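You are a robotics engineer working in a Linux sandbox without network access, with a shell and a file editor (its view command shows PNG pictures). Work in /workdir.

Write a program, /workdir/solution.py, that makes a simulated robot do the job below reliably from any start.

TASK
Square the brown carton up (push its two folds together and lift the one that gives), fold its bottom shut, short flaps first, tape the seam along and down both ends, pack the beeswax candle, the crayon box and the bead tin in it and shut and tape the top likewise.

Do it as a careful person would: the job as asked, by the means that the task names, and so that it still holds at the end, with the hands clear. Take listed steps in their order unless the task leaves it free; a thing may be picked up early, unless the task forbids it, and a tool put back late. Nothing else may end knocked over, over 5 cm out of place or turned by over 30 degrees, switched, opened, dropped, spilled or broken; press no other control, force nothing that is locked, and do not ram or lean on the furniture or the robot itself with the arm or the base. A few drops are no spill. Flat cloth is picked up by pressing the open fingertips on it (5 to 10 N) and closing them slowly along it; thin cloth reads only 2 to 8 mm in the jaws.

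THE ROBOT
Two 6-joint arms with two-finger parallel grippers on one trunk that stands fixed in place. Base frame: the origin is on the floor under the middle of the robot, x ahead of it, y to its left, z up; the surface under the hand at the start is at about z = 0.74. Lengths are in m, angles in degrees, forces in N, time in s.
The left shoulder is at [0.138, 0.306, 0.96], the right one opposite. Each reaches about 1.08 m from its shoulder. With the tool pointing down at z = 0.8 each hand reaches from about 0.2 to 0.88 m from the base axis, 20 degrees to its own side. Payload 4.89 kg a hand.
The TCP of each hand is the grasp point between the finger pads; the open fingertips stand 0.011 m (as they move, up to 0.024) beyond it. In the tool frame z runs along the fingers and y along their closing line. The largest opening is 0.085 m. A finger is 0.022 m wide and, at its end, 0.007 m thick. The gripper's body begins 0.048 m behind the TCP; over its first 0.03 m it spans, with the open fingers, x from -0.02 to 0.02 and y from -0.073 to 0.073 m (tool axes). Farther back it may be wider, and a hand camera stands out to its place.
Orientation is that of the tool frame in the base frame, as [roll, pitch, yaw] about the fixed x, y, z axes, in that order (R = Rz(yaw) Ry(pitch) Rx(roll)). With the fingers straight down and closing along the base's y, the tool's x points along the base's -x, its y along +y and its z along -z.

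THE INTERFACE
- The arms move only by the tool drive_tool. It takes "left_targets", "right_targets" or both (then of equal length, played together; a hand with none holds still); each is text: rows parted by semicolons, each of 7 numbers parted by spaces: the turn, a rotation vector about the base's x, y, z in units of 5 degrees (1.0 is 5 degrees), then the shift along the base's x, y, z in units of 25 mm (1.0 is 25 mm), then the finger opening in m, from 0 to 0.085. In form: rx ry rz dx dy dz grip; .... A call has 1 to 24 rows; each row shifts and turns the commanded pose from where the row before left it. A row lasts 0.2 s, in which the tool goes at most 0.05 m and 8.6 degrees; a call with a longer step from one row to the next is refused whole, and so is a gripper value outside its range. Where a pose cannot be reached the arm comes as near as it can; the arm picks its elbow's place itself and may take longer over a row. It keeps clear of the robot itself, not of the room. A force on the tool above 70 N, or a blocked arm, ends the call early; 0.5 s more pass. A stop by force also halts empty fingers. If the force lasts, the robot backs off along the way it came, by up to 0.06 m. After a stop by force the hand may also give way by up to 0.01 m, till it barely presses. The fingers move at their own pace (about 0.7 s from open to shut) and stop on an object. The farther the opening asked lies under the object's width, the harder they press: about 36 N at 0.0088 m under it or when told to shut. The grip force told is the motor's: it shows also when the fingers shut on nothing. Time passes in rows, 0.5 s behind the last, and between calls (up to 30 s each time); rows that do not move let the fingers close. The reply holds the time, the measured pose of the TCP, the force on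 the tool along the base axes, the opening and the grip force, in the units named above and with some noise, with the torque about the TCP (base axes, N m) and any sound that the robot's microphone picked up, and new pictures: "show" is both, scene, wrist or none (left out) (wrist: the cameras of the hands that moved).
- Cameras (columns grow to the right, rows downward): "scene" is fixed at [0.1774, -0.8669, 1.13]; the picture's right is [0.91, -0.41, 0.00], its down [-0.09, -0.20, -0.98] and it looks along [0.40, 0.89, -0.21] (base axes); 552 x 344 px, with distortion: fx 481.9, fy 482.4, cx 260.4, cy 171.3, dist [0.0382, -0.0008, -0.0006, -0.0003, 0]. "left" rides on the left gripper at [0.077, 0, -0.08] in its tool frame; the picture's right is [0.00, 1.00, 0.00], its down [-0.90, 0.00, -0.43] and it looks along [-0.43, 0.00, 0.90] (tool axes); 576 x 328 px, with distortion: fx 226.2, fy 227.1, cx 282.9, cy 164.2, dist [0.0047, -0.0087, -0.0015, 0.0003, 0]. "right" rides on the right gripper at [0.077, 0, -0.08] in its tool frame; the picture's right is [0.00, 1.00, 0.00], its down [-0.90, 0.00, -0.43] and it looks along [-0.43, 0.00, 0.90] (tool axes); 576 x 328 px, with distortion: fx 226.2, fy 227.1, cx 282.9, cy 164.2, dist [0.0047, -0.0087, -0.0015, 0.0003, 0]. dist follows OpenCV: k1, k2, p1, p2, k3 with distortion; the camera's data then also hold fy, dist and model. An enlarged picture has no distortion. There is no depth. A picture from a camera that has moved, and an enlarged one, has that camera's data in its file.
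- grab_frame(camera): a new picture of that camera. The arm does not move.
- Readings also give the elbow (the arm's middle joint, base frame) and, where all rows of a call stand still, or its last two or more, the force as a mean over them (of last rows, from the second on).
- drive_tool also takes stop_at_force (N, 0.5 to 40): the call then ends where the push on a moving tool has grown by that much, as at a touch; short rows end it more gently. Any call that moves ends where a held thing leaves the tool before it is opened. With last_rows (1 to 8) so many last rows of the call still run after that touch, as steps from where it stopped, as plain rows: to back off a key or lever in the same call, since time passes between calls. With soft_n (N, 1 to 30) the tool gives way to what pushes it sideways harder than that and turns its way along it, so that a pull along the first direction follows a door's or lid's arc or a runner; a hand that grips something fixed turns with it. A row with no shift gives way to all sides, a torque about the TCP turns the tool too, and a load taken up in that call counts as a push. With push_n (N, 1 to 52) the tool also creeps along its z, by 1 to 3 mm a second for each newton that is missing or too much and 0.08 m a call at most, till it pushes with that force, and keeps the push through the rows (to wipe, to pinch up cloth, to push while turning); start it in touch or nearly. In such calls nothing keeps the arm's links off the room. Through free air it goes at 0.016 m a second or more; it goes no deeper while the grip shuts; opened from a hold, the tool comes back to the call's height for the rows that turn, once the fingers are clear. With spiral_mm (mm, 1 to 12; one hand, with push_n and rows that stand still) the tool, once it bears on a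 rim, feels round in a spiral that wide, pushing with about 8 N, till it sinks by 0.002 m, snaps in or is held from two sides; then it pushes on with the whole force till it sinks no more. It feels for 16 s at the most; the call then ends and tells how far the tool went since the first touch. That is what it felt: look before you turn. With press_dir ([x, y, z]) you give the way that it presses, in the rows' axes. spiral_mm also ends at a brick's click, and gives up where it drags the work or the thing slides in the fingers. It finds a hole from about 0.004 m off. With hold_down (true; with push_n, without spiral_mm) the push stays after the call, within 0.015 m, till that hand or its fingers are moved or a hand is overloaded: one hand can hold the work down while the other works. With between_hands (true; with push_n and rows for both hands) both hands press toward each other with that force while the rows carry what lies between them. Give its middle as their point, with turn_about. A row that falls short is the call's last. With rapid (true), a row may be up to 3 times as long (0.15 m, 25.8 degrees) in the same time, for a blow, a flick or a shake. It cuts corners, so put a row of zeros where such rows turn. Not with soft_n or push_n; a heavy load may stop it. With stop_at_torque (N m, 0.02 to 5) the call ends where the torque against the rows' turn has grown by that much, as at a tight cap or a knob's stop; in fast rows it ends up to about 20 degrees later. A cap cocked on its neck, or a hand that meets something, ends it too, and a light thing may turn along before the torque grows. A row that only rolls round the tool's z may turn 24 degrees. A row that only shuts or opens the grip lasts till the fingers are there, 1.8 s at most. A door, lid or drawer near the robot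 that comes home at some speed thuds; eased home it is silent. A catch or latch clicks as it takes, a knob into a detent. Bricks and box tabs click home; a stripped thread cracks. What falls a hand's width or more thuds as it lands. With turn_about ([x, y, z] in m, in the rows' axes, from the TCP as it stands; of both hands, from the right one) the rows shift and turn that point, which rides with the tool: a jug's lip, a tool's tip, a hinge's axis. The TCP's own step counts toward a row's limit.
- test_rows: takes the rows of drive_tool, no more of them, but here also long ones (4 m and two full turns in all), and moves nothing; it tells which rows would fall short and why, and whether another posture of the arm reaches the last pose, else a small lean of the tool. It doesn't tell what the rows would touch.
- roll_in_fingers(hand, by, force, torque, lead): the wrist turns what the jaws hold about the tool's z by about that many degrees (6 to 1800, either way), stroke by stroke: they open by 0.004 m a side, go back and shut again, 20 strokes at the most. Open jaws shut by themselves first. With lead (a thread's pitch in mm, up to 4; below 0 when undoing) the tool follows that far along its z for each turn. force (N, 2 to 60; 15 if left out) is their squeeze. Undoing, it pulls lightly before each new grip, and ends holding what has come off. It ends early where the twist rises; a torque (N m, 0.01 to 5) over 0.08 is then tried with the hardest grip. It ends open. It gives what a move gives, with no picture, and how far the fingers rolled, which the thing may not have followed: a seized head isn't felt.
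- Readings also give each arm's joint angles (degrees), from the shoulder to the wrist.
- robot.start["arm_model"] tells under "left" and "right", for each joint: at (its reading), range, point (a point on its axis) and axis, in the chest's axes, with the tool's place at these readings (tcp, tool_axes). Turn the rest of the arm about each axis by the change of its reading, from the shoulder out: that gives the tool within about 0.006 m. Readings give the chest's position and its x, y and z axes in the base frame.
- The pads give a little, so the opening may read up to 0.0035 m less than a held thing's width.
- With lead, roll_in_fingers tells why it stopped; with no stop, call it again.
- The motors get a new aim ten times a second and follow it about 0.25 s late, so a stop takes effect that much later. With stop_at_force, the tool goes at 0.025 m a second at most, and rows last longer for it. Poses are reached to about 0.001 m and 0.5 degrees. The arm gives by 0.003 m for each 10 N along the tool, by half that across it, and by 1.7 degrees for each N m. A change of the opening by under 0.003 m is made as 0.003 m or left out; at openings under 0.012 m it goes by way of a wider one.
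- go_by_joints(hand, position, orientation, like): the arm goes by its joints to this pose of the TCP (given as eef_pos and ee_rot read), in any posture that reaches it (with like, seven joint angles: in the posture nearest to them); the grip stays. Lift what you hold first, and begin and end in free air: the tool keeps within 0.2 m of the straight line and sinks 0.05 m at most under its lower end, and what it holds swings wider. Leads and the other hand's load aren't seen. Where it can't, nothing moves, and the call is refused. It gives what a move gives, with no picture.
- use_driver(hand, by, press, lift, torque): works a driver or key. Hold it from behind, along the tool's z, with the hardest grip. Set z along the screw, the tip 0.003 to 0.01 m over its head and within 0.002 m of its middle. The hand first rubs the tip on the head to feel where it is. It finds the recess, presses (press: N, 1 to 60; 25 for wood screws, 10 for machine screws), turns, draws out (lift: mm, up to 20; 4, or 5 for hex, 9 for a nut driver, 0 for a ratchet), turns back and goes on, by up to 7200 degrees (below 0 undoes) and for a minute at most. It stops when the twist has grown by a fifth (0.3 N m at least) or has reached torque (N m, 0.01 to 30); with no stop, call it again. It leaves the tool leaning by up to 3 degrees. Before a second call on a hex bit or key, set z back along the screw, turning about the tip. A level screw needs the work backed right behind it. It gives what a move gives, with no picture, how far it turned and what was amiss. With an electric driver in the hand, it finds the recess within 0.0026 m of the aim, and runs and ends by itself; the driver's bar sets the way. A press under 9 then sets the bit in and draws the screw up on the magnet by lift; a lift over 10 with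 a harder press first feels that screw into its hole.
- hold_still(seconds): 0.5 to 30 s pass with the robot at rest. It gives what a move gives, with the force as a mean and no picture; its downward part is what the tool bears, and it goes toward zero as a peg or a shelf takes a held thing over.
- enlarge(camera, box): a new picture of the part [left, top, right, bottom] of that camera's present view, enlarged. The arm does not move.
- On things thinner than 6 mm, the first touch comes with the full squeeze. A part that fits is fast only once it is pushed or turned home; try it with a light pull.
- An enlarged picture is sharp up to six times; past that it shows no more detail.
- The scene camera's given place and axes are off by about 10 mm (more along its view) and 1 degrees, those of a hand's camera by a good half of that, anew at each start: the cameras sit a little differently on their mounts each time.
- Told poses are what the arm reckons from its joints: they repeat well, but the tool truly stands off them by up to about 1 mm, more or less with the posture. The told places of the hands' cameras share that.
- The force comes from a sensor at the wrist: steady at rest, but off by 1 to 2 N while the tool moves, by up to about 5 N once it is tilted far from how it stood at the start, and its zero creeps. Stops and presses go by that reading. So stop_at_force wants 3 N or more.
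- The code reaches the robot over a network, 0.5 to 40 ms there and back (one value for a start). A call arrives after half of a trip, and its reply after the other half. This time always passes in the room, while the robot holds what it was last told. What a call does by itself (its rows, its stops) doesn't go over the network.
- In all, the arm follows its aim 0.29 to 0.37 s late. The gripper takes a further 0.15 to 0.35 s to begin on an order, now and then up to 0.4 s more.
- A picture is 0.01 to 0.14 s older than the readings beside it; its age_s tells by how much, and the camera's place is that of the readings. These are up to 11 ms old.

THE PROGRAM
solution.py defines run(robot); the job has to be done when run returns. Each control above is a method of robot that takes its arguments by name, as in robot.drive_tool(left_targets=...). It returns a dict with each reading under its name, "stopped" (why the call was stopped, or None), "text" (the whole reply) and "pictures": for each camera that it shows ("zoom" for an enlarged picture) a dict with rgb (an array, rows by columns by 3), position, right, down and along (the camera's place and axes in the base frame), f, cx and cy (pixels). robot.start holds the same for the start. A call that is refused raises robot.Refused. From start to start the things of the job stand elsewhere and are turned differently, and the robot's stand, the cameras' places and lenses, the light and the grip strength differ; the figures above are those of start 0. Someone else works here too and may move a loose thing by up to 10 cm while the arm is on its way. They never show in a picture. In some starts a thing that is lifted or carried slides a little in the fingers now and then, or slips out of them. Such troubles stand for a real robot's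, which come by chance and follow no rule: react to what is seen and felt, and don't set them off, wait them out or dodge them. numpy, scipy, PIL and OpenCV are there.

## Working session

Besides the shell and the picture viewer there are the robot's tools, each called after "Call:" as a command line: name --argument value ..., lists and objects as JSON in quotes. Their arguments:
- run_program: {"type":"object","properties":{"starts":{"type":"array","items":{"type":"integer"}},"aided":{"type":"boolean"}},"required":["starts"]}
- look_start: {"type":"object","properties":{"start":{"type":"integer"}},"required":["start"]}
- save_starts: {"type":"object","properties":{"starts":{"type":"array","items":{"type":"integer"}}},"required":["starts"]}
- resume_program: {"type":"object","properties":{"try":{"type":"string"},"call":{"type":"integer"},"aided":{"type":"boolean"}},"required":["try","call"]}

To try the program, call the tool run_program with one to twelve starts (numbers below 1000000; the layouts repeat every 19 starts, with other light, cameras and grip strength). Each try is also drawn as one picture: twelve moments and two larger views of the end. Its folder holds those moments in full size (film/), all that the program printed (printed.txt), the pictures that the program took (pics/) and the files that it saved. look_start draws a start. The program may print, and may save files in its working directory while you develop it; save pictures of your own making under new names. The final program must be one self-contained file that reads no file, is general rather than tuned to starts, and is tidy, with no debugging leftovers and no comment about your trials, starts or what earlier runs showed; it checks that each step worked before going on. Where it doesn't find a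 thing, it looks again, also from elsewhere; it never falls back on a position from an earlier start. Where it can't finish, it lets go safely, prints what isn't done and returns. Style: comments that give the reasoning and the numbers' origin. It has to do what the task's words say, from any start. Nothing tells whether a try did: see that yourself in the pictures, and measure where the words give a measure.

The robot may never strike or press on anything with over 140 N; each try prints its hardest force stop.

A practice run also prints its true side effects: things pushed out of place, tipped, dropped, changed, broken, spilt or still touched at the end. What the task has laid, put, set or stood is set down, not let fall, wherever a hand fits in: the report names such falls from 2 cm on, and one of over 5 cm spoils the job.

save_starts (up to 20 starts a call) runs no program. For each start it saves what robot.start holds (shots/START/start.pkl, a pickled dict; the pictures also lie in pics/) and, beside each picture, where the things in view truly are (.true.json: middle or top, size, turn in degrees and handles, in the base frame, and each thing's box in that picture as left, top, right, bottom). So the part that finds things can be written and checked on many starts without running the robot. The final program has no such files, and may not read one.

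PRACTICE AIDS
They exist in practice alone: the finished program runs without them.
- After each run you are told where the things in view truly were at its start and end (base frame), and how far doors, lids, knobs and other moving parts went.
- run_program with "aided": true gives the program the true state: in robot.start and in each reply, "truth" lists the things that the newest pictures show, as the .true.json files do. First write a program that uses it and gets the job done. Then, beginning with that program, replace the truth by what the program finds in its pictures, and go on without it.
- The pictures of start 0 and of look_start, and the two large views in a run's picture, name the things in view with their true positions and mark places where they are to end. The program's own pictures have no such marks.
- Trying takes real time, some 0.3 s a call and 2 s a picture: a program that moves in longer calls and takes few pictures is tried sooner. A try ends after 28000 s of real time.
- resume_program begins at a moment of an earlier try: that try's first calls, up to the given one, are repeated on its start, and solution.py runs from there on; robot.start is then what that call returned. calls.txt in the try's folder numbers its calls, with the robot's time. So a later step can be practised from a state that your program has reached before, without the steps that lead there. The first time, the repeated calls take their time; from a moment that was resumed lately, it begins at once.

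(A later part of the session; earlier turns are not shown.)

```bash
cd /workdir && cut -c1-330 runs/039_start25/log.txt
```

```text
[14 t=17] measure flat carton [0.5656, 0.1102, -68.2645] [0.0017, -0.0068, 1.7355] 0.8587
[14 t=17] measure tape gun [0.516, -0.2043, -11.2001] [0.0021, -0.0062, 6.7999] 0.8595
[14 t=17] measure beeswax candle [0.6149, 0.4932, 8.6807, 0.0111] [0.001, 0.0013, 8.6807, 0.0031] 0.9968
[14 t=17] measure crayon box [0.5377, 0.4506, 119.0593, 0.0119] [-0.0012, -0.0013, -0.9407, 0.0039] 0.979
[14 t=17] measure bead tin [0.4614, 0.4074, 12.2172, 0.013] [0.0025, 0.0005, 12.2172, 0.005] 1.0
[14 t=17] site ease 1.1507 46 [0.5556, 0.1502, 0.0]
[14 t=17] STEP square
[17 t=26] measure flat carton [0.5623, 0.1119, -68.8177] [-0.0033, 0.0017, -0.5532] 0.8678
[17 t=26] flat [0.5623, 0.1119, -68.8177]
      true: backB=0 backT=0 backW=178 frontB=0 frontT=0 leftB=0 leftT=0 leftW=2 rightB=-0 rightT=-0 rightW=2 c=[0.537, 0.183, 0.742] yaw=-69.0 tilt=0
[17 t=26] drag [0.5623, 0.1119, 21.1823] [0.5623, 0.1119, 21.1823] 2.2333 2.2333
[21 t=34] squeeze [22.8926, 22.6735]
[22 t=38] lifted [13.9283, 15.0682]
    25 stopped in row 5 (left hand): the held thing left the tool; the commanded pose is now the measured o
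    27 stopped in row 5 (left hand): the held thing left the tool; the commanded pose is now the measured o
[28 t=57] STEP stand
[31 t=60] carton squared [0.5584, 0.1664, 0.0731, 18.0314] [0.61, 0.61] [0.0004, 0.0003, 0.207, 0.1854]
      true: backB=0 backT=0 backW=106 frontB=0 frontT=0 leftB=0 leftT=0 leftW=74 rightB=0 rightT=0 rightW=74 c=[0.56, 0.241, 0.849] yaw=-90.0 tilt=74
[34 t=68] clamp 45 [7.6983, 9.1976]
    37 stopped in row 3 (right hand): the held thing left the tool; the commanded pose is now the measured 
[39 t=77] STEP fold bottom
[43 t=84] carton bottom open [0.553, 0.1482, 0.5611, 1.7283, -2.9419, -2.2001, -0.237, -1.7475] [0.76, 0.76] [0.0003, 0.0003, 0.2215, 0.3141, 0.6058, 0.6102, 1.0128, 0.4988]
      true: backB=0 backT=-0 backW=92 frontB=0 frontT=1 leftB=0 leftT=0 leftW=88 rightB=0 rightT=0 rightW=88 c=[0.555, 0.227, 0.866] yaw=-179.0 tilt=90
[53 t=110] folded [[1.3, -1.9, 10.7], [1.2, 2.3, 7.1]]
[53 t=110] STEP tape bottom
[56 t=112] carton bottom folded [0.5454, 0.1451, 0.693, 2.3031, 47.2437, 42.1839, 86.9196, 86.9176] [0.78, 0.78] [0.0003, 0.0003, 0.2251, 0.3227, 1.2107, 1.3277, 0.9915, 0.9935]
      true: backB=43 backT=1 backW=92 frontB=49 frontT=2 leftB=88 leftT=0 leftW=88 rightB=88 rightT=0 rightW=88 c=[0.548, 0.224, 0.866] yaw=-180.0 tilt=90
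[59 t=117] measure tape gun [0.5198, -0.2028, -10.4099] [0.0038, 0.0015, 0.7902] 0.9989
[62 t=123] gripped tape gun 0.022
[64 t=127] STEP gun
[65 t=127] carton bottom folded [0.5449, 0.1438, 0.1166, 0.8104, 44.8641, 52.1358, 86.9251, 86.9219] [0.82, 0.82] [0.0004, 0.0003, 0.2379, 0.4111, 2.8978, 2.5539, 0.9914, 0.9922]
      true: backB=43 backT=1 backW=92 frontB=49 leftB=88 leftT=0 leftW=88 rightB=88 rightT=0 rightW=88 c=[0.548, 0.224, 0.866] yaw=-180.0 tilt=90
[68 t=134] flaps pressed 16.6 100 40 38 -90
   [69] pressed true: backB=90 backT=1 backW=92 frontB=90 frontT=2 leftB=90 leftT=0 leftW=88 rightB=90 rightT=0 rightW=88 c=[0.548, 0.224, 0.866] yaw=-180.0 tilt=90
       gun c=[-1.3  0.5 -0.7] handle=[-95.7 -16.7   3.2] roller_z=-6.4
[69 t=134]  |l p=0.4552,0.1418,0.9364 e=0.6,-1.8,6.0 a=0.7 F=3.0,0.9,15.1 w=71.9 |r p=0.4652,-0.2116,1.0411 e=-0.3,-1.0,1.1 a=0.2 F=0.0,-0.6,-3.4 w=22.0
   [72] beside true: backB=90 backT=1 backW=92 frontB=90 frontT=2 leftB=90 leftT=0 leftW=88 rightB=90 rightT=0 rightW=88 c=[0.548, 0.224, 0.866] yaw=-180.0 tilt=90
       gun c=[-2.  -0.4 -2.2] handle=[-95.4 -17.7   2.2] roller_z=-8.8
[72 t=141]  |l p=0.4552,0.1418,0.9362 e=0.6,-1.8,5.8 a=0.8 F=2.8,0.6,15.0 w=71.9 |r p=0.7467,0.1440,1.0472 e=0.2,-0.2,0.9 a=0.3 F=-0.7,0.4,-3.6 w=22.0
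[73 t=144] bear 5 {'right': 3} {'right': 0.3002}
    74 heard: rip, rip, rip
[76 t=155] bear 6 {'right': 6} {'right': 5.4}
[77 t=156] bear 6 {'right': 11.4} {'right': -0.1}
    78 heard: rip, rip
[78 t=160] on top 5.1
   [79] top true: backB=90 backT=2 backW=92 frontB=90 frontT=1 leftB=90 leftT=0 leftW=88 rightB=90 rightT=0 rightW=88 c=[0.548, 0.224, 0.866] yaw=-180.0 tilt=90
       gun c=[-2.2  0.3 -2.5] handle=[-95.4 -17.9   1.5] roller_z=-8.4
[79 t=160]  |l p=0.4549,0.1420,0.9362 e=0.3,-1.6,5.8 a=0.7 F=2.4,0.4,14.5 w=71.9 |r p=0.5154,0.1435,1.1118 e=-0.3,-0.3,2.0 a=0.6 F=-0.2,0.5,1.5 w=22.0
    80 stopped in row 4 (left hand): the held thing left the tool; the commanded pose is now the measured o
    83 heard: rip, rip
[85 t=176] bear 13 {'left': 10} {'left': 4.6}
[86 t=177] bear 13 {'left': 14.6} {'left': -2.8}
[87 t=178] bear 13 {'left': 11.8} {'left': 1.8}
    88 heard: rip
[88 t=180] bear 6 {'right': 11.3} {'right': -3.6}
[89 t=182] bear 6 {'right': 7.7} {'right': -1.6}
[90 t=183] bear 6 {'right': 6.1} {'right': 1.1}
    91 heard: rip, rip
[91 t=187] top end 7.6
[93 t=193] bear 6 {'right': 4} {'right': 5.2994}
[94 t=194] bear 6 {'right': 9.2994} {'right': 3.0994}
    95 heard: rip
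[95 t=195] bear 6 {'right': 12.3988} {'right': 1.3994}
[96 t=197] bear 6 {'right': 13.7982} {'right': 1.2988}
    97 heard: rip
[98 t=200] bear 6 {'right': 15.097} {'right': 1.6994}
[99 t=201] bear 6 {'right': 16.7964} {'right': 0.4998}
    100 heard: rip
[101 t=204] bear 6 {'right': 17.2962} {'right': -0.1006}
   [102] near true: backB=90 backT=1 backW=92 frontB=90 frontT=3 leftB=90 leftT=0 leftW=88 rightB=90 rightT=0 rightW=88 c=[0.549, 0.222, 0.866] yaw=-177.0 tilt=90
       gun c=[-2.5 -1.1 -1.3] handle=[-95.7 -16.9   2.1] roller_z=-6.3
[102 t=204]  |l p=0.5961,0.2188,0.9427 e=1.3,-0.1,4.1 a=0.6 F=5.1,-0.7,8.9 w=0.0 |r p=0.3004,0.1434,1.0138 e=-2.3,0.1,-0.0 a=1.5 F=-6.6,0.3,-2.3 w=22.0
    103 heard: snap
    109 stopped in row 11 (right hand): the force on the tool changed by as much as was asked; the commanded
[109 t=221] lowered [-0.0007, 0.0004, -0.0006]
[113 t=225] measure tape gun [0.5223, -0.2045, -11.1312] [0.0025, -0.0017, -0.7213] 0.9703
[114 t=227] STEP turn
[117 t=230] carton bottom shut [0.55, 0.1425, 3.5154, 2.1585, 89.5587, 89.4425, 89.9988, 89.9406] [0.84, 0.84] [0.0003, 0.0003, 0.2411, 0.3304, 0.9726, 0.9548, 1.0, 0.999]
      true: backB=90 backT=1 backW=92 frontB=90 frontT=2 leftB=90 leftT=0 leftW=88 rightB=90 rightT=0 rightW=88 c=[0.548, 0.221, 0.866] yaw=-177.0 tilt=90
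[120 t=238] clamp 45 [9.8875, 9.6126]
    123 stopped in row 3 (left hand): the held thing left the tool; the commanded pose is now the measured o
[129 t=254] carton on its end [0.5544, 0.1491, -0.4795, -1.7124] [0.79, 0.79] [0.0003, 0.0003, 0.2176, 0.1816]
      true: backB=90 backT=1 backW=92 frontB=90 frontT=1 leftB=90 leftT=0 leftW=88 rightB=90 rightT=0 rightW=88 c=[0.556, 0.227, 0.854] yaw=-90.0 tilt=92
[132 t=262] clamp 45 [10.4988, 10.6963]
[136 t=270] STEP pack
[140 t=276] carton top open [0.5546, 0.1493, -0.8119, -1.1702, -0.8994, -1.522, -0.2389, -1.0936] [0.79, 0.79] [0.0003, 0.0003, 0.1997, 0.2768, 0.5532, 0.5026, 0.8954, 0.731]
      true: backB=90 backT=1 backW=92 frontB=90 frontT=1 leftB=90 leftT=0 leftW=88 rightB=90 rightT=0 rightW=88 c=[0.555, 0.227, 0.792] yaw=-1.0 tilt=90
[144 t=284] measure beeswax candle [0.6149, 0.4933, 7.8831, 0.0093] [0.0, 0.0001, -0.7976, -0.0018] 1.0
[147 t=290] gripped beeswax candle 0.0496
   [150] carried true: backB=90 backT=1 backW=92 frontB=90 frontT=1 leftB=90 leftT=0 leftW=88 rightB=90 rightT=0 rightW=88 c=[0.555, 0.227, 0.792] yaw=-1.0 tilt=90
       {'beeswax candle': ([0.617, 0.146, 1.029], 0), 'crayon box': ([0.539, 0.451, 0.763], 0), 'bead tin': ([0.462, 0.408, 0.763], 0)}
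[150 t=296]  |l p=0.6192,0.1462,1.0401 e=1.6,-2.2,0.1 a=0.2 F=0.7,0.5,-1.9 w=49.6 |r p=0.5304,-0.4276,1.1105 e=0.5,0.6,0.5 a=0.1 F=-0.2,0.0,0.3 w=85.3
    152 stopped in row 13 (left hand): the force on the tool changed by as much as was asked; the commanded 
[152 t=302] lowered [0.0013, -0.0021, 0.0]
[157 t=308] carton top open [0.5534, 0.1507, -0.891, -1.5887, 0.1753, 0.1082, 1.0032, -2.6764] [0.82, 0.82] [0.0003, 0.0014, 0.1723, 0.2844, 1.0746, 1.0816, 0.2744, 0.9528]
      true: backB=90 backT=1 backW=92 frontB=90 frontT=1 leftB=90 leftT=0 leftW=88 rightB=90 rightT=0 rightW=88 c=[0.555, 0.227, 0.792] yaw=-1.0 tilt=90
[157 t=308] inside beeswax candle [[0.6214, 0.1395, -0.891], -0.3669]
[161 t=315] measure crayon box [0.5377, 0.4519, 119.1445, 0.0113] [-0.0, 0.0013, 0.0852, -0.0006] 1.0
[164 t=322] gripped crayon box 0.0496
   [167] carried true: backB=90 backT=1 backW=92 frontB=90 frontT=1 leftB=90 leftT=0 leftW=88 rightB=90 rightT=0 rightW=88 c=[0.555, 0.227, 0.792] yaw=-1.0 tilt=90
       {'beeswax candle': ([0.632, 0.146, 0.765], 0), 'crayon box': ([0.507, 0.151, 1.026], 0), 'bead tin': ([0.462, 0.408, 0.763], 0)}
[167 t=328]  |l p=0.5386,0.1503,1.0396 e=0.2,-0.6,-0.4 a=0.3 F=-0.5,0.9,-0.1 w=49.6 |r p=0.5299,-0.4283,1.1097 e=-0.0,-0.1,-0.3 a=0.1 F=-0.4,0.4,0.0 w=85.3
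    169 stopped in row 13 (left hand): the force on the tool changed by as much as was asked; the commanded 
[169 t=334] lowered [0.0008, -0.0004, 0.0]
[174 t=340] carton top open [0.5536, 0.1507, -0.896, -1.4814, 0.6288, -0.3645, 0.8227, -2.4121] [0.82, 0.82] [0.0003, 0.0013, 0.1732, 0.2815, 0.9906, 1.0003, 0.2714, 0.9915]
      true: backB=90 backT=1 backW=92 frontB=90 frontT=1 leftB=90 leftT=0 leftW=88 rightB=90 rightT=0 rightW=88 c=[0.555, 0.227, 0.792] yaw=-1.0 tilt=90
[174 t=340] inside crayon box [[0.4936, 0.1517, -0.896], 0.8709]
[178 t=347] measure bead tin [0.4605, 0.4057, 16.2218, 0.0078] [-0.0009, -0.0017, 4.0047, -0.0052] 1.0
[181 t=352] gripped bead tin 0.0533
   [184] carried true: backB=90 backT=1 backW=92 frontB=90 frontT=1 leftB=90 leftT=0 leftW=88 rightB=90 rightT=0 rightW=88 c=[0.555, 0.227, 0.792] yaw=-1.0 tilt=90
       {'beeswax candle': ([0.632, 0.146, 0.765], 0), 'crayon box': ([0.493, 0.151, 0.762], 0), 'bead tin': ([0.567, 0.151, 1.026], 0)}
[184 t=358]  |l p=0.5696,0.1505,1.0388 e=-0.4,0.0,-1.2 a=0.1 F=-0.4,0.7,-1.0 w=53.3 |r p=0.5298,-0.4282,1.1097 e=-0.1,-0.0,-0.3 a=0.1 F=0.0,-0.4,-0.1 w=85.3
    186 stopped in row 13 (left hand): the force on the tool changed by as much as was asked; the commanded 
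[186 t=364] lowered [-0.001, 0.0002, -0.0009]
[191 t=370] carton top open [0.5532, 0.1506, -0.926, -1.5238, 0.5652, -0.2622, 0.954, -2.3342] [0.83, 0.83] [0.0003, 0.0012, 0.1743, 0.2831, 0.9358, 0.9448, 0.2726, 0.9259]
      true: backB=90 backT=1 backW=92 frontB=90 frontT=1 leftB=90 leftT=0 leftW=88 rightB=90 rightT=0 rightW=88 c=[0.555, 0.227, 0.792] yaw=-1.0 tilt=90
[191 t=370] inside bead tin [[0.5647, 0.1504, -0.926], 0.9241]
[191 t=370] STEP fold top
[194 t=374] carton top open [0.5547, 0.1493, -0.8457, -1.1297, -0.4614, -1.4247, -0.5684, -1.1601] [0.79, 0.79] [0.0003, 0.0003, 0.1861, 0.2757, 0.5434, 0.4924, 0.9309, 0.7818]
      true: backB=90 backT=1 backW=92 frontB=90 frontT=1 leftB=90 leftT=0 leftW=88 rightT=0 rightW=88 c=[0.555, 0.227, 0.792] yaw=-1.0 tilt=90
    199 left hand out of reach, approached as far as the arm can: row 3 (row 3: the arm would meet the robot's body; short by 0.023 m and 6.0 degrees)
Traceback (most recent call last):
  File "solution.py", line 1532, in run
    try: main(JOB)
         ~~~~^^^^^
  File "solution.py", line 1548, in main
    step()
    ~~~~^^
  File "solution.py", line 1463, in <lambda>
    ('fold top', lambda: self.fold('top')), ('tape top', lambda: self.tape('top')),
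                         ~~~~~~~~~^^^^^^^
  File "solution.py", line 1253, in fold
    self.play(self.carton, strokes)
    ~~~~~~~~~^^^^^^^^^^^^^^^^^^^^^^
  File "solution.py", line 1034, in play
    self.arms.move(speed, rest=rest, **{hand: on(frame, way) for hand, way in zip(HANDS, poses) if way})
    ~~~~~~~~~~~~~~^^^^^^^^^^^^^^^^^^^^^^^^^^^^^^^^^^^^^^^^^^^^^^^^^^^^^^^^^^^^^^^^^^^^^^^^^^^^^^^^^^^^^^
  File "solution.py", line 209, in move
    stopped = self.drive([row for _, row in rows], named)
  File "solution.py", line 241, in drive
    raise OutOfReach(f'the {short[0]} hand does not reach its goal')
<run_path>.OutOfReach: the left hand does not reach its goal
```

View /workdir/runs/039_start25/film.png

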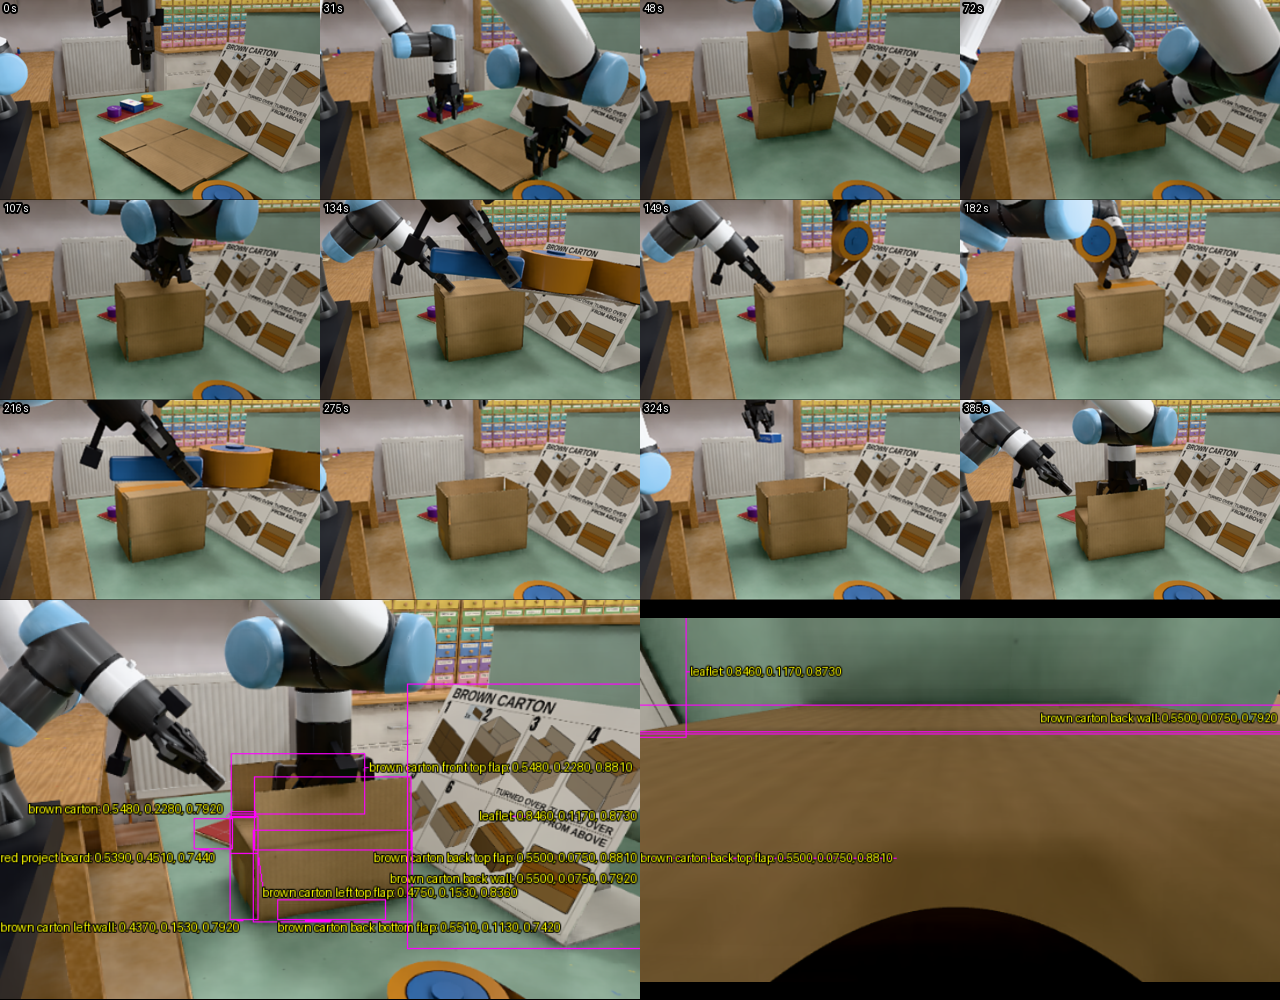

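```bash
cd /workdir && for s in 19 21 27 34; do echo == $s; grep -v '^  File\|^    [a-z~^]\|^     *[~^]\|Traceback\|t=1[0-9]\] measure' runs/039_start$s/log.txt | cut -c1-260; done
```

```text
== 19
[14 t=16] site ease 1.1547 50 [0.6447, 0.0909, 0.0]
[14 t=16] STEP square
[17 t=23] measure flat carton [0.6749, 0.091, -94.6007] [0.0002, 0.0001, 0.1185] 0.9482
[17 t=23] flat [0.6749, 0.091, -94.6007]
      true: backB=0 backT=0 backW=178 frontB=0 frontT=0 leftB=0 leftT=0 leftW=2 rightB=-0 rightT=-0 rightW=2 c=[0.681, 0.166, 0.742] yaw=-95.0 tilt=0
[17 t=23] drag [0.6749, 0.091, -4.6007] [0.6447, 0.0909, 0.0] 0.9316 1.6311
[21 t=31] squeeze [21.2841, 21.252]
[22 t=34] lifted [12.5881, 13.405]
    25 stopped in row 7 (left hand): the held thing left the tool; the commanded pose is now the measured o
    27 stopped in row 5 (left hand): the held thing left the tool; the commanded pose is now the measured o
[28 t=52] STEP stand
[31 t=54] carton squared [0.6499, 0.1094, 1.0143, 11.3977] [0.42, 0.52] [0.0003, 0.0004, 0.1953, 0.2011]
      true: backB=0 backT=0 backW=111 frontB=0 frontT=0 leftB=0 leftT=0 leftW=69 rightB=0 rightT=-0 rightW=69 c=[0.647, 0.191, 0.845] yaw=-90.0 tilt=69
[34 t=63] clamp 45 [31.5516, 33.5257]
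[38 t=71] STEP fold bottom
[42 t=77] carton bottom open [0.6316, 0.1094, 1.1091, 4.236, 2.9252, -0.6347, -0.2203, 2.0179] [0.12, 0.12] [0.0015, 0.0014, 0.6025, 0.9071, 1.2398, 1.4539, 4.6753, 1.3271]
      true: backB=0 backT=0 backW=134 frontB=-0 frontT=1 leftB=0 leftT=-0 leftW=46 rightB=1 rightT=1 rightW=46 c=[0.609, 0.166, 0.742] yaw=-120.0 tilt=0
    ('fold bottom', lambda: self.fold('bottom')), ('tape bottom', lambda: self.tape('bottom')),
<run_path>.Failed: the carton does not stand as it should

== 21
[14 t=16] site ease 1.5024 185 [0.6021, 0.0459, -10.0]
[14 t=16] STEP square
[17 t=26] measure flat carton [0.672, 0.0248, -67.4197] [-0.0001, -0.0011, -0.0431] 0.9426
[17 t=26] flat [0.672, 0.0248, -67.4197]
      true: backB=0 backT=0 backW=178 frontB=0 frontT=0 leftB=0 leftT=0 leftW=2 rightB=-0 c=[0.644, 0.095, 0.742] yaw=-68.0 tilt=0
[17 t=26] drag [0.672, 0.0248, 22.5803] [0.6421, 0.0359, 10.0] -1.8334 1.2656
[20 t=33] bear 6 {'left': 3, 'right': 3} {'left': 2.6, 'right': -0.2}
[21 t=34] bear 6 {'left': 5.6, 'right': 2.8} {'left': 2.0, 'right': -0.6}
[22 t=35] bear 6 {'left': 7.6, 'right': 2.2} {'left': 1.3, 'right': -1.5}
[23 t=36] bear 6 {'left': 8.9, 'right': 0.7} {'left': 2.0, 'right': -0.7}
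[24 t=38] bear 6 {'left': 10.9, 'right': 0.0} {'left': -0.3, 'right': -0.7}
[29 t=44] measure flat carton [0.6468, 0.0342, -78.6715] [-0.0003, -0.0017, 1.3285] 0.9791
[29 t=44] flat [0.6468, 0.0342, -78.6715]
      true: backB=0 backT=0 backW=178 frontB=0 frontT=0 leftB=0 leftT=0 leftW=2 rightB=-0 c=[0.633, 0.108, 0.742] yaw=-79.0 tilt=0
[29 t=44] drag [0.6468, 0.0342, 11.3285] [0.6421, 0.0359, 10.0] 1.1227 1.2656
[33 t=52] squeeze [20.3573, 18.8467]
[34 t=55] lifted [12.7084, 11.7079]
    39 stopped in row 5 (left hand): the held thing left the tool; the commanded pose is now the measured o
[40 t=72] STEP stand
[43 t=75] carton squared [0.6101, 0.0763, -9.3193, 21.5005] [0.56, 0.36] [0.0003, 0.0002, 0.1462, 0.1247]
      true: backB=0 backT=0 backW=111 frontB=0 frontT=0 leftB=0 leftT=0 leftW=69 rightB=0 c=[0.622, 0.148, 0.845] yaw=-100.0 tilt=69
[46 t=84] clamp 45 [6.8499, 7.3241]
    48 stopped in row 3 (right hand): the held thing left the tool; the commanded pose is now the measured 
[51 t=93] STEP fold bottom
[55 t=99] carton bottom open [0.6005, 0.0464, -9.3136, 2.2335, -0.639, 1.1313, 0.2728, 1.92] [0.75, 0.75] [0.0003, 0.0003, 0.2143, 0.2965, 0.6246, 0.5604, 0.8809, 0.5221]
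      true: backB=0 backT=0 backW=93 frontB=0 frontT=1 leftB=0 leftT=0 leftW=87 rightB=0 rightW=87 c=[0.616, 0.122, 0.866] yaw=171.0 tilt=90
[65 t=125] folded [[1.2, -0.5, 8.7], [1.8, 2.8, 7.6]]
[65 t=125] STEP tape bottom
[68 t=127] carton bottom folded [0.594, 0.0486, -9.9774, 1.9407, 49.6072, 45.576, 87.0021, 87.0264] [0.89, 0.89] [0.0003, 0.0002, 0.1962, 0.3172, 0.7901, 0.8217, 1.0, 0.9993]
      true: backB=44 backT=1 backW=92 frontB=49 frontT=2 leftB=89 leftT=0 leftW=88 rightB=88 rightT=0 rightW=88 c=[0.61, 0.123, 0.866] yaw=170.0 tilt=90
[71 t=131] measure tape gun [0.6527, -0.2524, -0.4912] [-0.0013, 0.0009, -0.176] 0.8571
[74 t=137] gripped tape gun 0.0221
    76 heard: thud
    76 stopped in row 9 (right hand): the held thing left the tool; the commanded pose is now the measured 
[79 t=145] measure tape gun [0.6354, -0.2549, -3.8632] [-0.0174, -0.0025, -3.3719] 0.0457
[82 t=149] locate tape gun [0.4927, -0.4424, -138.0] 0.1408
[84 t=150] locate tape gun [0.4477, -0.4674, -144.0] 0.1469
[86 t=153] locate tape gun [0.5927, -0.4224, -132.0] 0.0303
[88 t=155] locate tape gun [0.4077, -0.0124, 114.0] 0.061
[90 t=159] locate tape gun [0.4527, -0.4774, -144.0] 0.2494
    ('fold bottom', lambda: self.fold('bottom')), ('tape bottom', lambda: self.tape('bottom')),
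<run_path>.Failed: the tape gun is not to be seen

== 27
[14 t=18] site ease 0.6196 9 [0.6552, -0.3447, 0.0]
[14 t=18] STEP square
[17 t=25] measure flat carton [0.5747, -0.4241, -133.8687] [-0.0005, 0.0005, 0.0105] 0.9292
[17 t=25] flat [0.5747, -0.4241, -133.8687]
      true: backB=0 backT=0 backW=178 frontB=0 frontT=0 leftB=0 leftT=0 leftW=2 rightB=-0 rightW=2 c=[0.628, -0.371, 0.742] yaw=-134.0 tilt=0
[17 t=25] drag [0.5747, -0.4241, -43.8687] [0.6352, -0.3647, -10.0] -5.8889 2.2126
[20 t=31] bear 6 {'left': 3, 'right': 3} {'left': 1.5, 'right': -2.9}
[21 t=32] bear 6 {'left': 4.5, 'right': 0.1} {'left': 2.7, 'right': -1.3}
[22 t=34] bear 6 {'left': 7.2, 'right': -1.2} {'left': 0.8, 'right': 0.3}
[28 t=43] measure flat carton [0.6161, -0.3832, -109.1944] [0.0009, 0.0015, 0.8056] 0.9264
[28 t=43] flat [0.6161, -0.3832, -109.1944]
      true: backB=0 backT=0 backW=178 frontB=0 frontT=0 leftB=0 leftT=0 leftW=2 rightB=0 c=[0.643, -0.312, 0.742] yaw=-110.0 tilt=0
[28 t=43] drag [0.6161, -0.3832, -19.1944] [0.6161, -0.3832, -19.1944] 1.504 1.504
[32 t=52] squeeze [19.8262, 20.2571]
[33 t=55] lifted [13.7897, 12.8285]
    36 stopped in row 4 (left hand): the held thing left the tool; the commanded pose is now the measured o
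[38 t=72] STEP stand
[41 t=75] carton squared [0.6596, -0.3203, -0.5621, 21.1997] [0.5, 0.49] [0.0003, 0.0003, 0.2562, 0.1809]
      true: backB=0 backT=0 backW=109 frontB=0 frontT=-0 leftB=0 leftT=0 leftW=71 rightB=0 c=[0.657, -0.249, 0.847] yaw=-90.0 tilt=71
[44 t=84] clamp 60 [6.1007, 7.4075]
[48 t=92] STEP fold bottom
[51 t=97] carton bottom open [0.652, -0.3451, 0.7636, 1.345, -0.748, 0.8294, -0.2843, -0.0192] [0.75, 0.75] [0.0003, 0.0003, 0.1887, 0.2845, 0.5755, 0.5484, 0.9027, 0.5074]
      true: backB=0 backT=-0 backW=92 frontB=0 frontT=1 leftB=0 leftT=0 leftW=88 rightB=0 rightW=88 c=[0.653, -0.267, 0.866] yaw=-179.0 tilt=90
    52 right hand out of reach, approached as far as the arm can: row 7 (row 7: the arm would meet the other arm; short by 0.007 m and 1.0 degrees)
    53 right hand out of reach, approached as far as the arm can: row 1 (row 1: the arm would meet the other arm; short by 0.007 m and 1.0 degrees)
    54 right hand out of reach, approached as far as the arm can: row 1 (row 1: the arm would meet the other arm; short by 0.008 m and 1.0 degrees)
    ('fold bottom', lambda: self.fold('bottom')), ('tape bottom', lambda: self.tape('bottom')),
<run_path>.OutOfReach: the right hand does not reach its goal

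== 34
[14 t=17] site ease 1.2035 57 [0.6019, 0.1094, 0.0]
[14 t=17] STEP square
[17 t=26] measure flat carton [0.6116, 0.0102, -84.9976] [-0.0002, 0.0008, 0.2437] 0.9198
[17 t=26] flat [0.6116, 0.0102, -84.9976]
      true: backB=0 backT=0 backW=178 frontB=-0 frontT=-0 leftB=0 leftT=0 leftW=2 rightB=-0 rightT=-0 c=[0.606, 0.086, 0.742] yaw=-85.0 tilt=0
[17 t=26] drag [0.6116, 0.0102, 5.0024] [0.6819, 0.0494, 25.0] -1.4667 0.8667
[20 t=33] bear 6 {'left': 3, 'right': 3} {'left': 1.9, 'right': -1.4}
[21 t=34] bear 6 {'left': 4.9, 'right': 1.6} {'left': 0.2, 'right': -2.1}
[22 t=36] bear 6 {'left': 5.1, 'right': -0.5} {'left': 0.2, 'right': -0.5}
[27 t=43] measure flat carton [0.6804, 0.0489, -65.1076] [-0.0014, -0.0005, -0.1076] 0.9734
[27 t=43] flat [0.6804, 0.0489, -65.1076]
      true: backB=0 backT=0 backW=178 frontB=0 frontT=0 leftB=0 leftT=0 leftW=2 rightB=-0 c=[0.65, 0.118, 0.742] yaw=-65.0 tilt=0
[27 t=43] drag [0.6804, 0.0489, 24.8924] [0.6919, 0.0444, 25.0] 0.8667 1.2
[31 t=52] squeeze [19.0406, 18.4121]
[32 t=55] lifted [12.2997, 11.9368]
    36 stopped in row 6 (left hand): the held thing left the tool; the commanded pose is now the measured o
    38 stopped in row 5 (left hand): the held thing left the tool; the commanded pose is now the measured o
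[39 t=75] STEP stand
[42 t=78] carton squared [0.6048, 0.1198, 0.7191, 14.2005] [0.53, 0.58] [0.0003, 0.0004, 0.1926, 0.1896]
      true: backB=0 backT=0 backW=109 frontB=0 frontT=0 leftB=0 leftT=0 leftW=71 rightB=0 c=[0.605, 0.206, 0.847] yaw=-90.0 tilt=71
[45 t=88] clamp 30 [10.654, 11.2564]
    46 stopped in row 14 (right hand): the held thing left the tool; the commanded pose is now the measured
[50 t=97] STEP fold bottom
[54 t=104] carton bottom open [0.6066, 0.1026, 12.1675, -1.5409, 1.1948, 9.0226, -2.9003, -7.0021] [0.3, 0.32] [0.0013, 0.0005, 0.2843, 0.9603, 0.5122, 0.6008, 1.041, 1.5841]
      true: backB=0 backT=0 backW=117 frontB=0 frontT=1 leftB=2 leftT=0 leftW=63 rightB=0 rightW=63 c=[0.6, 0.179, 0.866] yaw=-168.0 tilt=90
    60 stopped in row 9 (left hand): the force on the tool passed its limit at 85 N (the readings are from 
    ('fold bottom', lambda: self.fold('bottom')), ('tape bottom', lambda: self.tape('bottom')),
<run_path>.Failed: stopped in row 9 (left hand): the force on the tool passed its limit at 85 N (the readings are from after the stop); the commanded pose is now the measured one
```

```bash
cd /workdir && grep -v '^  File\|^    [a-z~^]\|^     *[~^]\|Traceback\|t=1[0-9]\] measure\|true:\|heard: rip' runs/039_start32/log.txt | cut -c1-230
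```

```text
[14 t=17] site ease 1.2492 51 [0.7375, -0.1112, 0.0]
[14 t=17] STEP square
[17 t=26] measure flat carton [0.748, -0.1499, -123.3079] [0.0005, 0.0013, 0.076] 0.9833
[17 t=26] flat [0.748, -0.1499, -123.3079]
[17 t=26] drag [0.748, -0.1499, -33.3079] [0.7375, -0.1212, -10.0] -0.5389 1.8267
[20 t=32] bear 6 {'left': 3, 'right': 3} {'left': 2.1, 'right': -1.4}
[21 t=34] bear 6 {'left': 5.1, 'right': 1.6} {'left': 1.7, 'right': -1.7}
[22 t=35] bear 6 {'left': 6.8, 'right': -0.1} {'left': 2.1, 'right': -1.0}
[23 t=36] bear 6 {'left': 8.9, 'right': -1.1} {'left': 1.1, 'right': -0.9}
[28 t=44] measure flat carton [0.7384, -0.1236, -99.6143] [0.0009, 0.0026, 0.3857] 0.9007
[28 t=44] flat [0.7384, -0.1236, -99.6143]
[28 t=44] drag [0.7384, -0.1236, -9.6143] [0.7384, -0.1236, -9.6143] 1.8267 1.8267
[32 t=52] squeeze [18.0176, 18.5273]
[33 t=55] lifted [12.4931, 12.4462]
    38 stopped in row 6 (left hand): the held thing left the tool; the commanded pose is now the measured o
[39 t=73] STEP stand
[42 t=76] carton squared [0.7412, -0.0793, 0.0091, 21.3398] [0.53, 0.53] [0.0004, 0.0002, 0.1525, 0.1311]
[45 t=84] clamp 45 [6.1998, 7.5998]
[49 t=93] STEP fold bottom
[53 t=99] carton bottom open [0.7346, -0.1116, 1.3028, 2.6521, 0.5082, -2.4646, -0.0999, -0.1908] [0.72, 0.72] [0.0003, 0.0004, 0.239, 0.3273, 0.8004, 0.5755, 0.971, 0.5791]
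[63 t=125] folded [[2.3, -2.0, 6.4], [-0.6, 2.7, 8.4]]
[63 t=125] STEP tape bottom
[66 t=127] carton bottom folded [0.7264, -0.1143, -0.4771, 2.0219, 43.9234, 48.7376, 87.0, 86.9302] [0.74, 0.74] [0.0003, 0.0002, 0.2177, 0.3396, 0.9532, 1.8182, 1.0, 0.9939]
[69 t=133] measure tape gun [0.5443, -0.3551, -46.4309] [-0.0009, 0.0025, 0.1419] 0.8369
[72 t=140] gripped tape gun 0.0221
[74 t=144] STEP gun
[75 t=144] carton bottom folded [0.7265, -0.1148, -0.718, 1.4656, 44.6897, 44.3385, 86.9196, 86.9942] [0.9, 0.9] [0.0004, 0.0003, 0.2327, 0.3822, 1.4293, 0.9888, 0.9898, 0.9997]
[78 t=151] flaps pressed 11.7 90 40 38 -90
       gun c=[2.7 0.3 0.5] handle=[-90.9 -18.    2.7] roller_z=-2.9
[79 t=151]  |l p=0.6366,-0.1151,0.9369 e=0.4,-1.4,6.5 a=0.6 F=1.4,0.4,12.3 w=73.3 |r p=0.4957,-0.3306,1.0402 e=-0.1,-1.1,0.2 a=0.2 F=-0.6,1.1,-3.3 w=22.1
       gun c=[3.2 0.1 0. ] handle=[-89.9 -17.5   3.1] roller_z=-4.6
[82 t=157]  |l p=0.6366,-0.1151,0.9367 e=0.4,-1.4,6.3 a=0.6 F=1.6,0.2,11.8 w=73.3 |r p=0.8952,-0.1178,1.0551 e=0.2,-0.8,0.6 a=0.2 F=1.6,-2.3,-7.1 w=22.1
[83 t=159] bear 5 {'right': 3} {'right': 2.5964}
[84 t=161] bear 5 {'right': 5.5964} {'right': 1.0953}
[87 t=170] bear 6 {'right': 6} {'right': -1.7}
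[88 t=172] bear 6 {'right': 4.3} {'right': -1.1}
[89 t=175] on top 6.9
       gun c=[3.4 0.  0.7] handle=[-89.8 -18.    2.7] roller_z=-2.4
[90 t=175]  |l p=0.6365,-0.1149,0.9360 e=0.3,-1.2,5.6 a=0.5 F=2.3,0.4,10.8 w=72.8 |r p=0.7007,-0.1156,1.1157 e=0.5,-1.1,1.5 a=0.7 F=1.2,-3.8,-0.2 w=22.4
    91 stopped in row 4 (left hand): the held thing left the tool; the commanded pose is now the measured o
[96 t=191] bear 13 {'left': 10} {'left': 5.3}
[97 t=193] bear 13 {'left': 15.3} {'left': -0.3}
[98 t=195] bear 6 {'right': 3.2} {'right': -0.4}
[99 t=199] top end 4.4
[101 t=204] bear 6 {'right': 4} {'right': 3.1002}
[102 t=206] bear 6 {'right': 7.1002} {'right': 2.6028}
[103 t=207] bear 6 {'right': 9.703} {'right': 2.3015}
[104 t=208] bear 6 {'right': 12.0045} {'right': 0.9029}
[106 t=211] bear 6 {'right': 12.9075} {'right': 0.8054}
[108 t=214] bear 6 {'right': 13.7129} {'right': 0.7054}
       gun c=[ 3.7 -3.2  3.7] handle=[-90.  -16.3   1.6] roller_z=6.8
[109 t=214]  |l p=0.7787,-0.0405,0.9427 e=1.3,0.0,6.4 a=0.8 F=-1.3,-0.7,13.2 w=0.0 |r p=0.4788,-0.1117,1.0121 e=-1.9,0.1,0.2 a=1.1 F=-5.1,-3.4,-6.0 w=23.2
    110 heard: snap
    116 stopped in row 11 (right hand): the force on the tool changed by as much as was asked; the commanded
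[116 t=231] lowered [-0.0008, -0.0004, -0.0021]
[120 t=235] measure tape gun [0.55, -0.3608, -46.3471] [0.0057, -0.0057, 0.0838] 0.811
[121 t=237] STEP turn
[124 t=240] carton bottom shut [0.7295, -0.1159, 2.2442, 2.5149, 89.7494, 89.5389, 89.9994, 89.9609] [0.76, 0.77] [0.0003, 0.0003, 0.2475, 0.3766, 0.9847, 0.9437, 1.0, 0.9991]
[127 t=249] clamp 45 [8.2015, 7.3179]
    130 stopped in row 3 (left hand): the held thing left the tool; the commanded pose is now the measured o
[136 t=264] carton on its end [0.7401, -0.1111, -2.1001, -2.5138] [0.53, 0.53] [0.0003, 0.0004, 0.2656, 0.1797]
[139 t=273] clamp 45 [8.6722, 7.88]
[143 t=281] STEP pack
[147 t=287] carton top open [0.7367, -0.1107, -1.0705, -1.996, 0.6183, -1.2074, -0.6009, -1.1246] [0.81, 0.81] [0.0003, 0.0003, 0.1975, 0.3067, 0.5839, 0.5331, 0.9407, 0.5596]
[147 t=287] bring near beeswax candle left 48 [0.8967, 0.0893, -61.0705] 0.4974
[151 t=295] measure beeswax candle [1.0072, 0.0351, 0.8815, 0.0055] [0.0021, -0.0004, 2.7584, -0.0025] 0.9824
[154 t=302] gripped beeswax candle 0.0488
    158 stopped in row 9 (left hand): the force on the tool changed by as much as was asked; the commanded p
[158 t=311] lowered [0.0007, -0.0012, 0.0001]
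[164 t=320] measure beeswax candle [0.8974, 0.0904, -60.5573, -0.0018] [0.0007, 0.0011, 0.5132, -0.0018] 0.9998
[167 t=326] gripped beeswax candle 0.0496
       {'beeswax candle': ([0.798, -0.112, 1.03], 1), 'crayon box': ([1.018, 0.123, 0.763], 0), 'bead tin': ([1.031, 0.21, 0.763], 0)}
[170 t=331]  |l p=0.7986,-0.1121,1.0401 e=-1.1,-0.2,0.1 a=0.3 F=0.3,0.1,-0.6 w=49.6 |r p=0.4843,-0.6227,1.1104 e=0.1,-0.4,0.4 a=0.1 F=0.3,0.2,-0.3 w=85.1
    172 stopped in row 13 (left hand): the force on the tool changed by as much as was asked; the commanded 
[172 t=337] lowered [-0.0007, -0.0009, 0.0]
[177 t=344] carton top open [0.7357, -0.1105, -1.3328, -2.7685, 0.0525, 0.3649, -0.1126, -1.9605] [0.96, 0.96] [0.0003, 0.001, 0.1654, 0.3033, 0.7631, 0.7718, 0.7846, 0.4794]
[177 t=344] inside beeswax candle [[0.8087, -0.1123, -1.3328], -0.0803]
[177 t=344] bring near crayon box left 40 [0.8157, 0.0895, -61.3328] 1.6788
[181 t=350] measure crayon box [1.0159, 0.1234, 171.2072, 0.0092] [-0.0021, 0.0006, -0.0773, 0.0003] 1.0
[184 t=357] gripped crayon box 0.0496
    188 stopped in row 9 (left hand): the force on the tool changed by as much as was asked; the commanded p
[188 t=366] lowered [-0.0004, 0.0001, 0.0005]
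[190 t=371] bring near crayon box left 20 [0.8157, 0.0895, -61.3328] 1.6053
[194 t=375] measure crayon box [0.8167, 0.0888, -60.6792, 0.0024] [0.001, -0.0007, 0.6535, 0.0024] 1.0
[197 t=382] gripped crayon box 0.0496
    201 stopped in row 8 (left hand): the force on the tool changed by as much as was asked; the commanded p
[201 t=390] lowered [-0.0001, -0.0001, 0.0039]
[203 t=394] bring near crayon box left 20 [0.8157, 0.0895, -61.3328] 1.6053
[207 t=398] measure crayon box [0.8166, 0.0891, -61.2174, 0.0017] [0.0009, -0.0004, 0.1154, 0.0017] 1.0
[210 t=405] gripped crayon box 0.0496
    214 stopped in row 9 (left hand): the force on the tool changed by as much as was asked; the commanded p
[214 t=413] lowered [-0.0002, 0.0003, -0.0002]
[216 t=418] bring near crayon box left 20 [0.8157, 0.0895, -61.3328] 1.6053
[220 t=422] measure crayon box [0.8164, 0.0896, -61.1437, 0.0019] [0.0007, 0.0001, 0.1891, 0.0019] 1.0
[223 t=429] gripped crayon box 0.0496
    227 stopped in row 9 (left hand): the force on the tool changed by as much as was asked; the commanded p
[227 t=437] lowered [-0.0004, -0.0003, 0.0]
[229 t=442] bring near crayon box left 20 [0.8157, 0.0895, -61.3328] 1.6053
[233 t=446] measure crayon box [0.8155, 0.0893, -61.1706, 0.0015] [-0.0002, -0.0002, 0.1621, 0.0015] 1.0
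[236 t=452] gripped crayon box 0.0496
    240 stopped in row 9 (left hand): the force on the tool changed by as much as was asked; the commanded p
[240 t=460] lowered [-0.0001, -0.0001, 0.0002]
[242 t=465] bring near crayon box left 20 [0.8157, 0.0895, -61.3328] 1.6053
[246 t=469] measure crayon box [0.8167, 0.0894, -61.3019, 0.002] [0.001, -0.0001, 0.0309, 0.002] 1.0
[249 t=476] gripped crayon box 0.0496
    250 stopped in row 5 (left hand): the held thing left the tool; the commanded pose is now the measured o
<run_path>.Failed: the crayon box could not be packed
```

```bash
cd /workdir && ls runs/039_start34/film runs/039_start21/pics | tr '\n' ' '; python - <<'E'
from PIL import Image
a=Image.open('runs/039_start34/film.png').crop((0,0,1280,600)); b=Image.open('runs/039_start21/film.png').crop((0,400,1280,1000))
m=Image.new('RGB',(1280,1200)); m.paste(a,(0,0)); m.paste(b,(0,600)); m.save('m.png')
E
```

```text
runs/039_start21/pics: 000_left.json 000_left.png 000_right.json 000_right.png 000_scene.json 000_scene.png 002_left.json 002_left.png 003_right.json 003_right.png 006_left.json 006_left.png 007_right.json 007_right.png 009_left.json 009_left.png 010_right.json 010_right.png 013_left.json 013_left.png 014_right.json 014_right.png 016_left.json 016_left.png 019_left.json 019_left.png 020_right.json 020_right.png 034_left.json 034_left.png 035_right.json 035_right.png 053_left.json 053_left.png 054_right.json 054_right.png 069_left.json 069_left.png 070_right.json 070_right.png 085_left.json 085_left.png 086_right.json 086_right.png 090_right.json 090_right.png 100_right.json 100_right.png 103_right.json 103_right.png 105_right.json 105_right.png 108_right.json 108_right.png 110_right.json 110_right.png 112_right.json 112_right.png  runs/039_start34/film: 00_0s.png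 01_14s.png 02_26s.png 03_40s.png 04_46s.png 05_61s.png 06_67s.png 07_83s.png 08_91s.png 09_102s.png 10_109s.png 11_122s.png 
```

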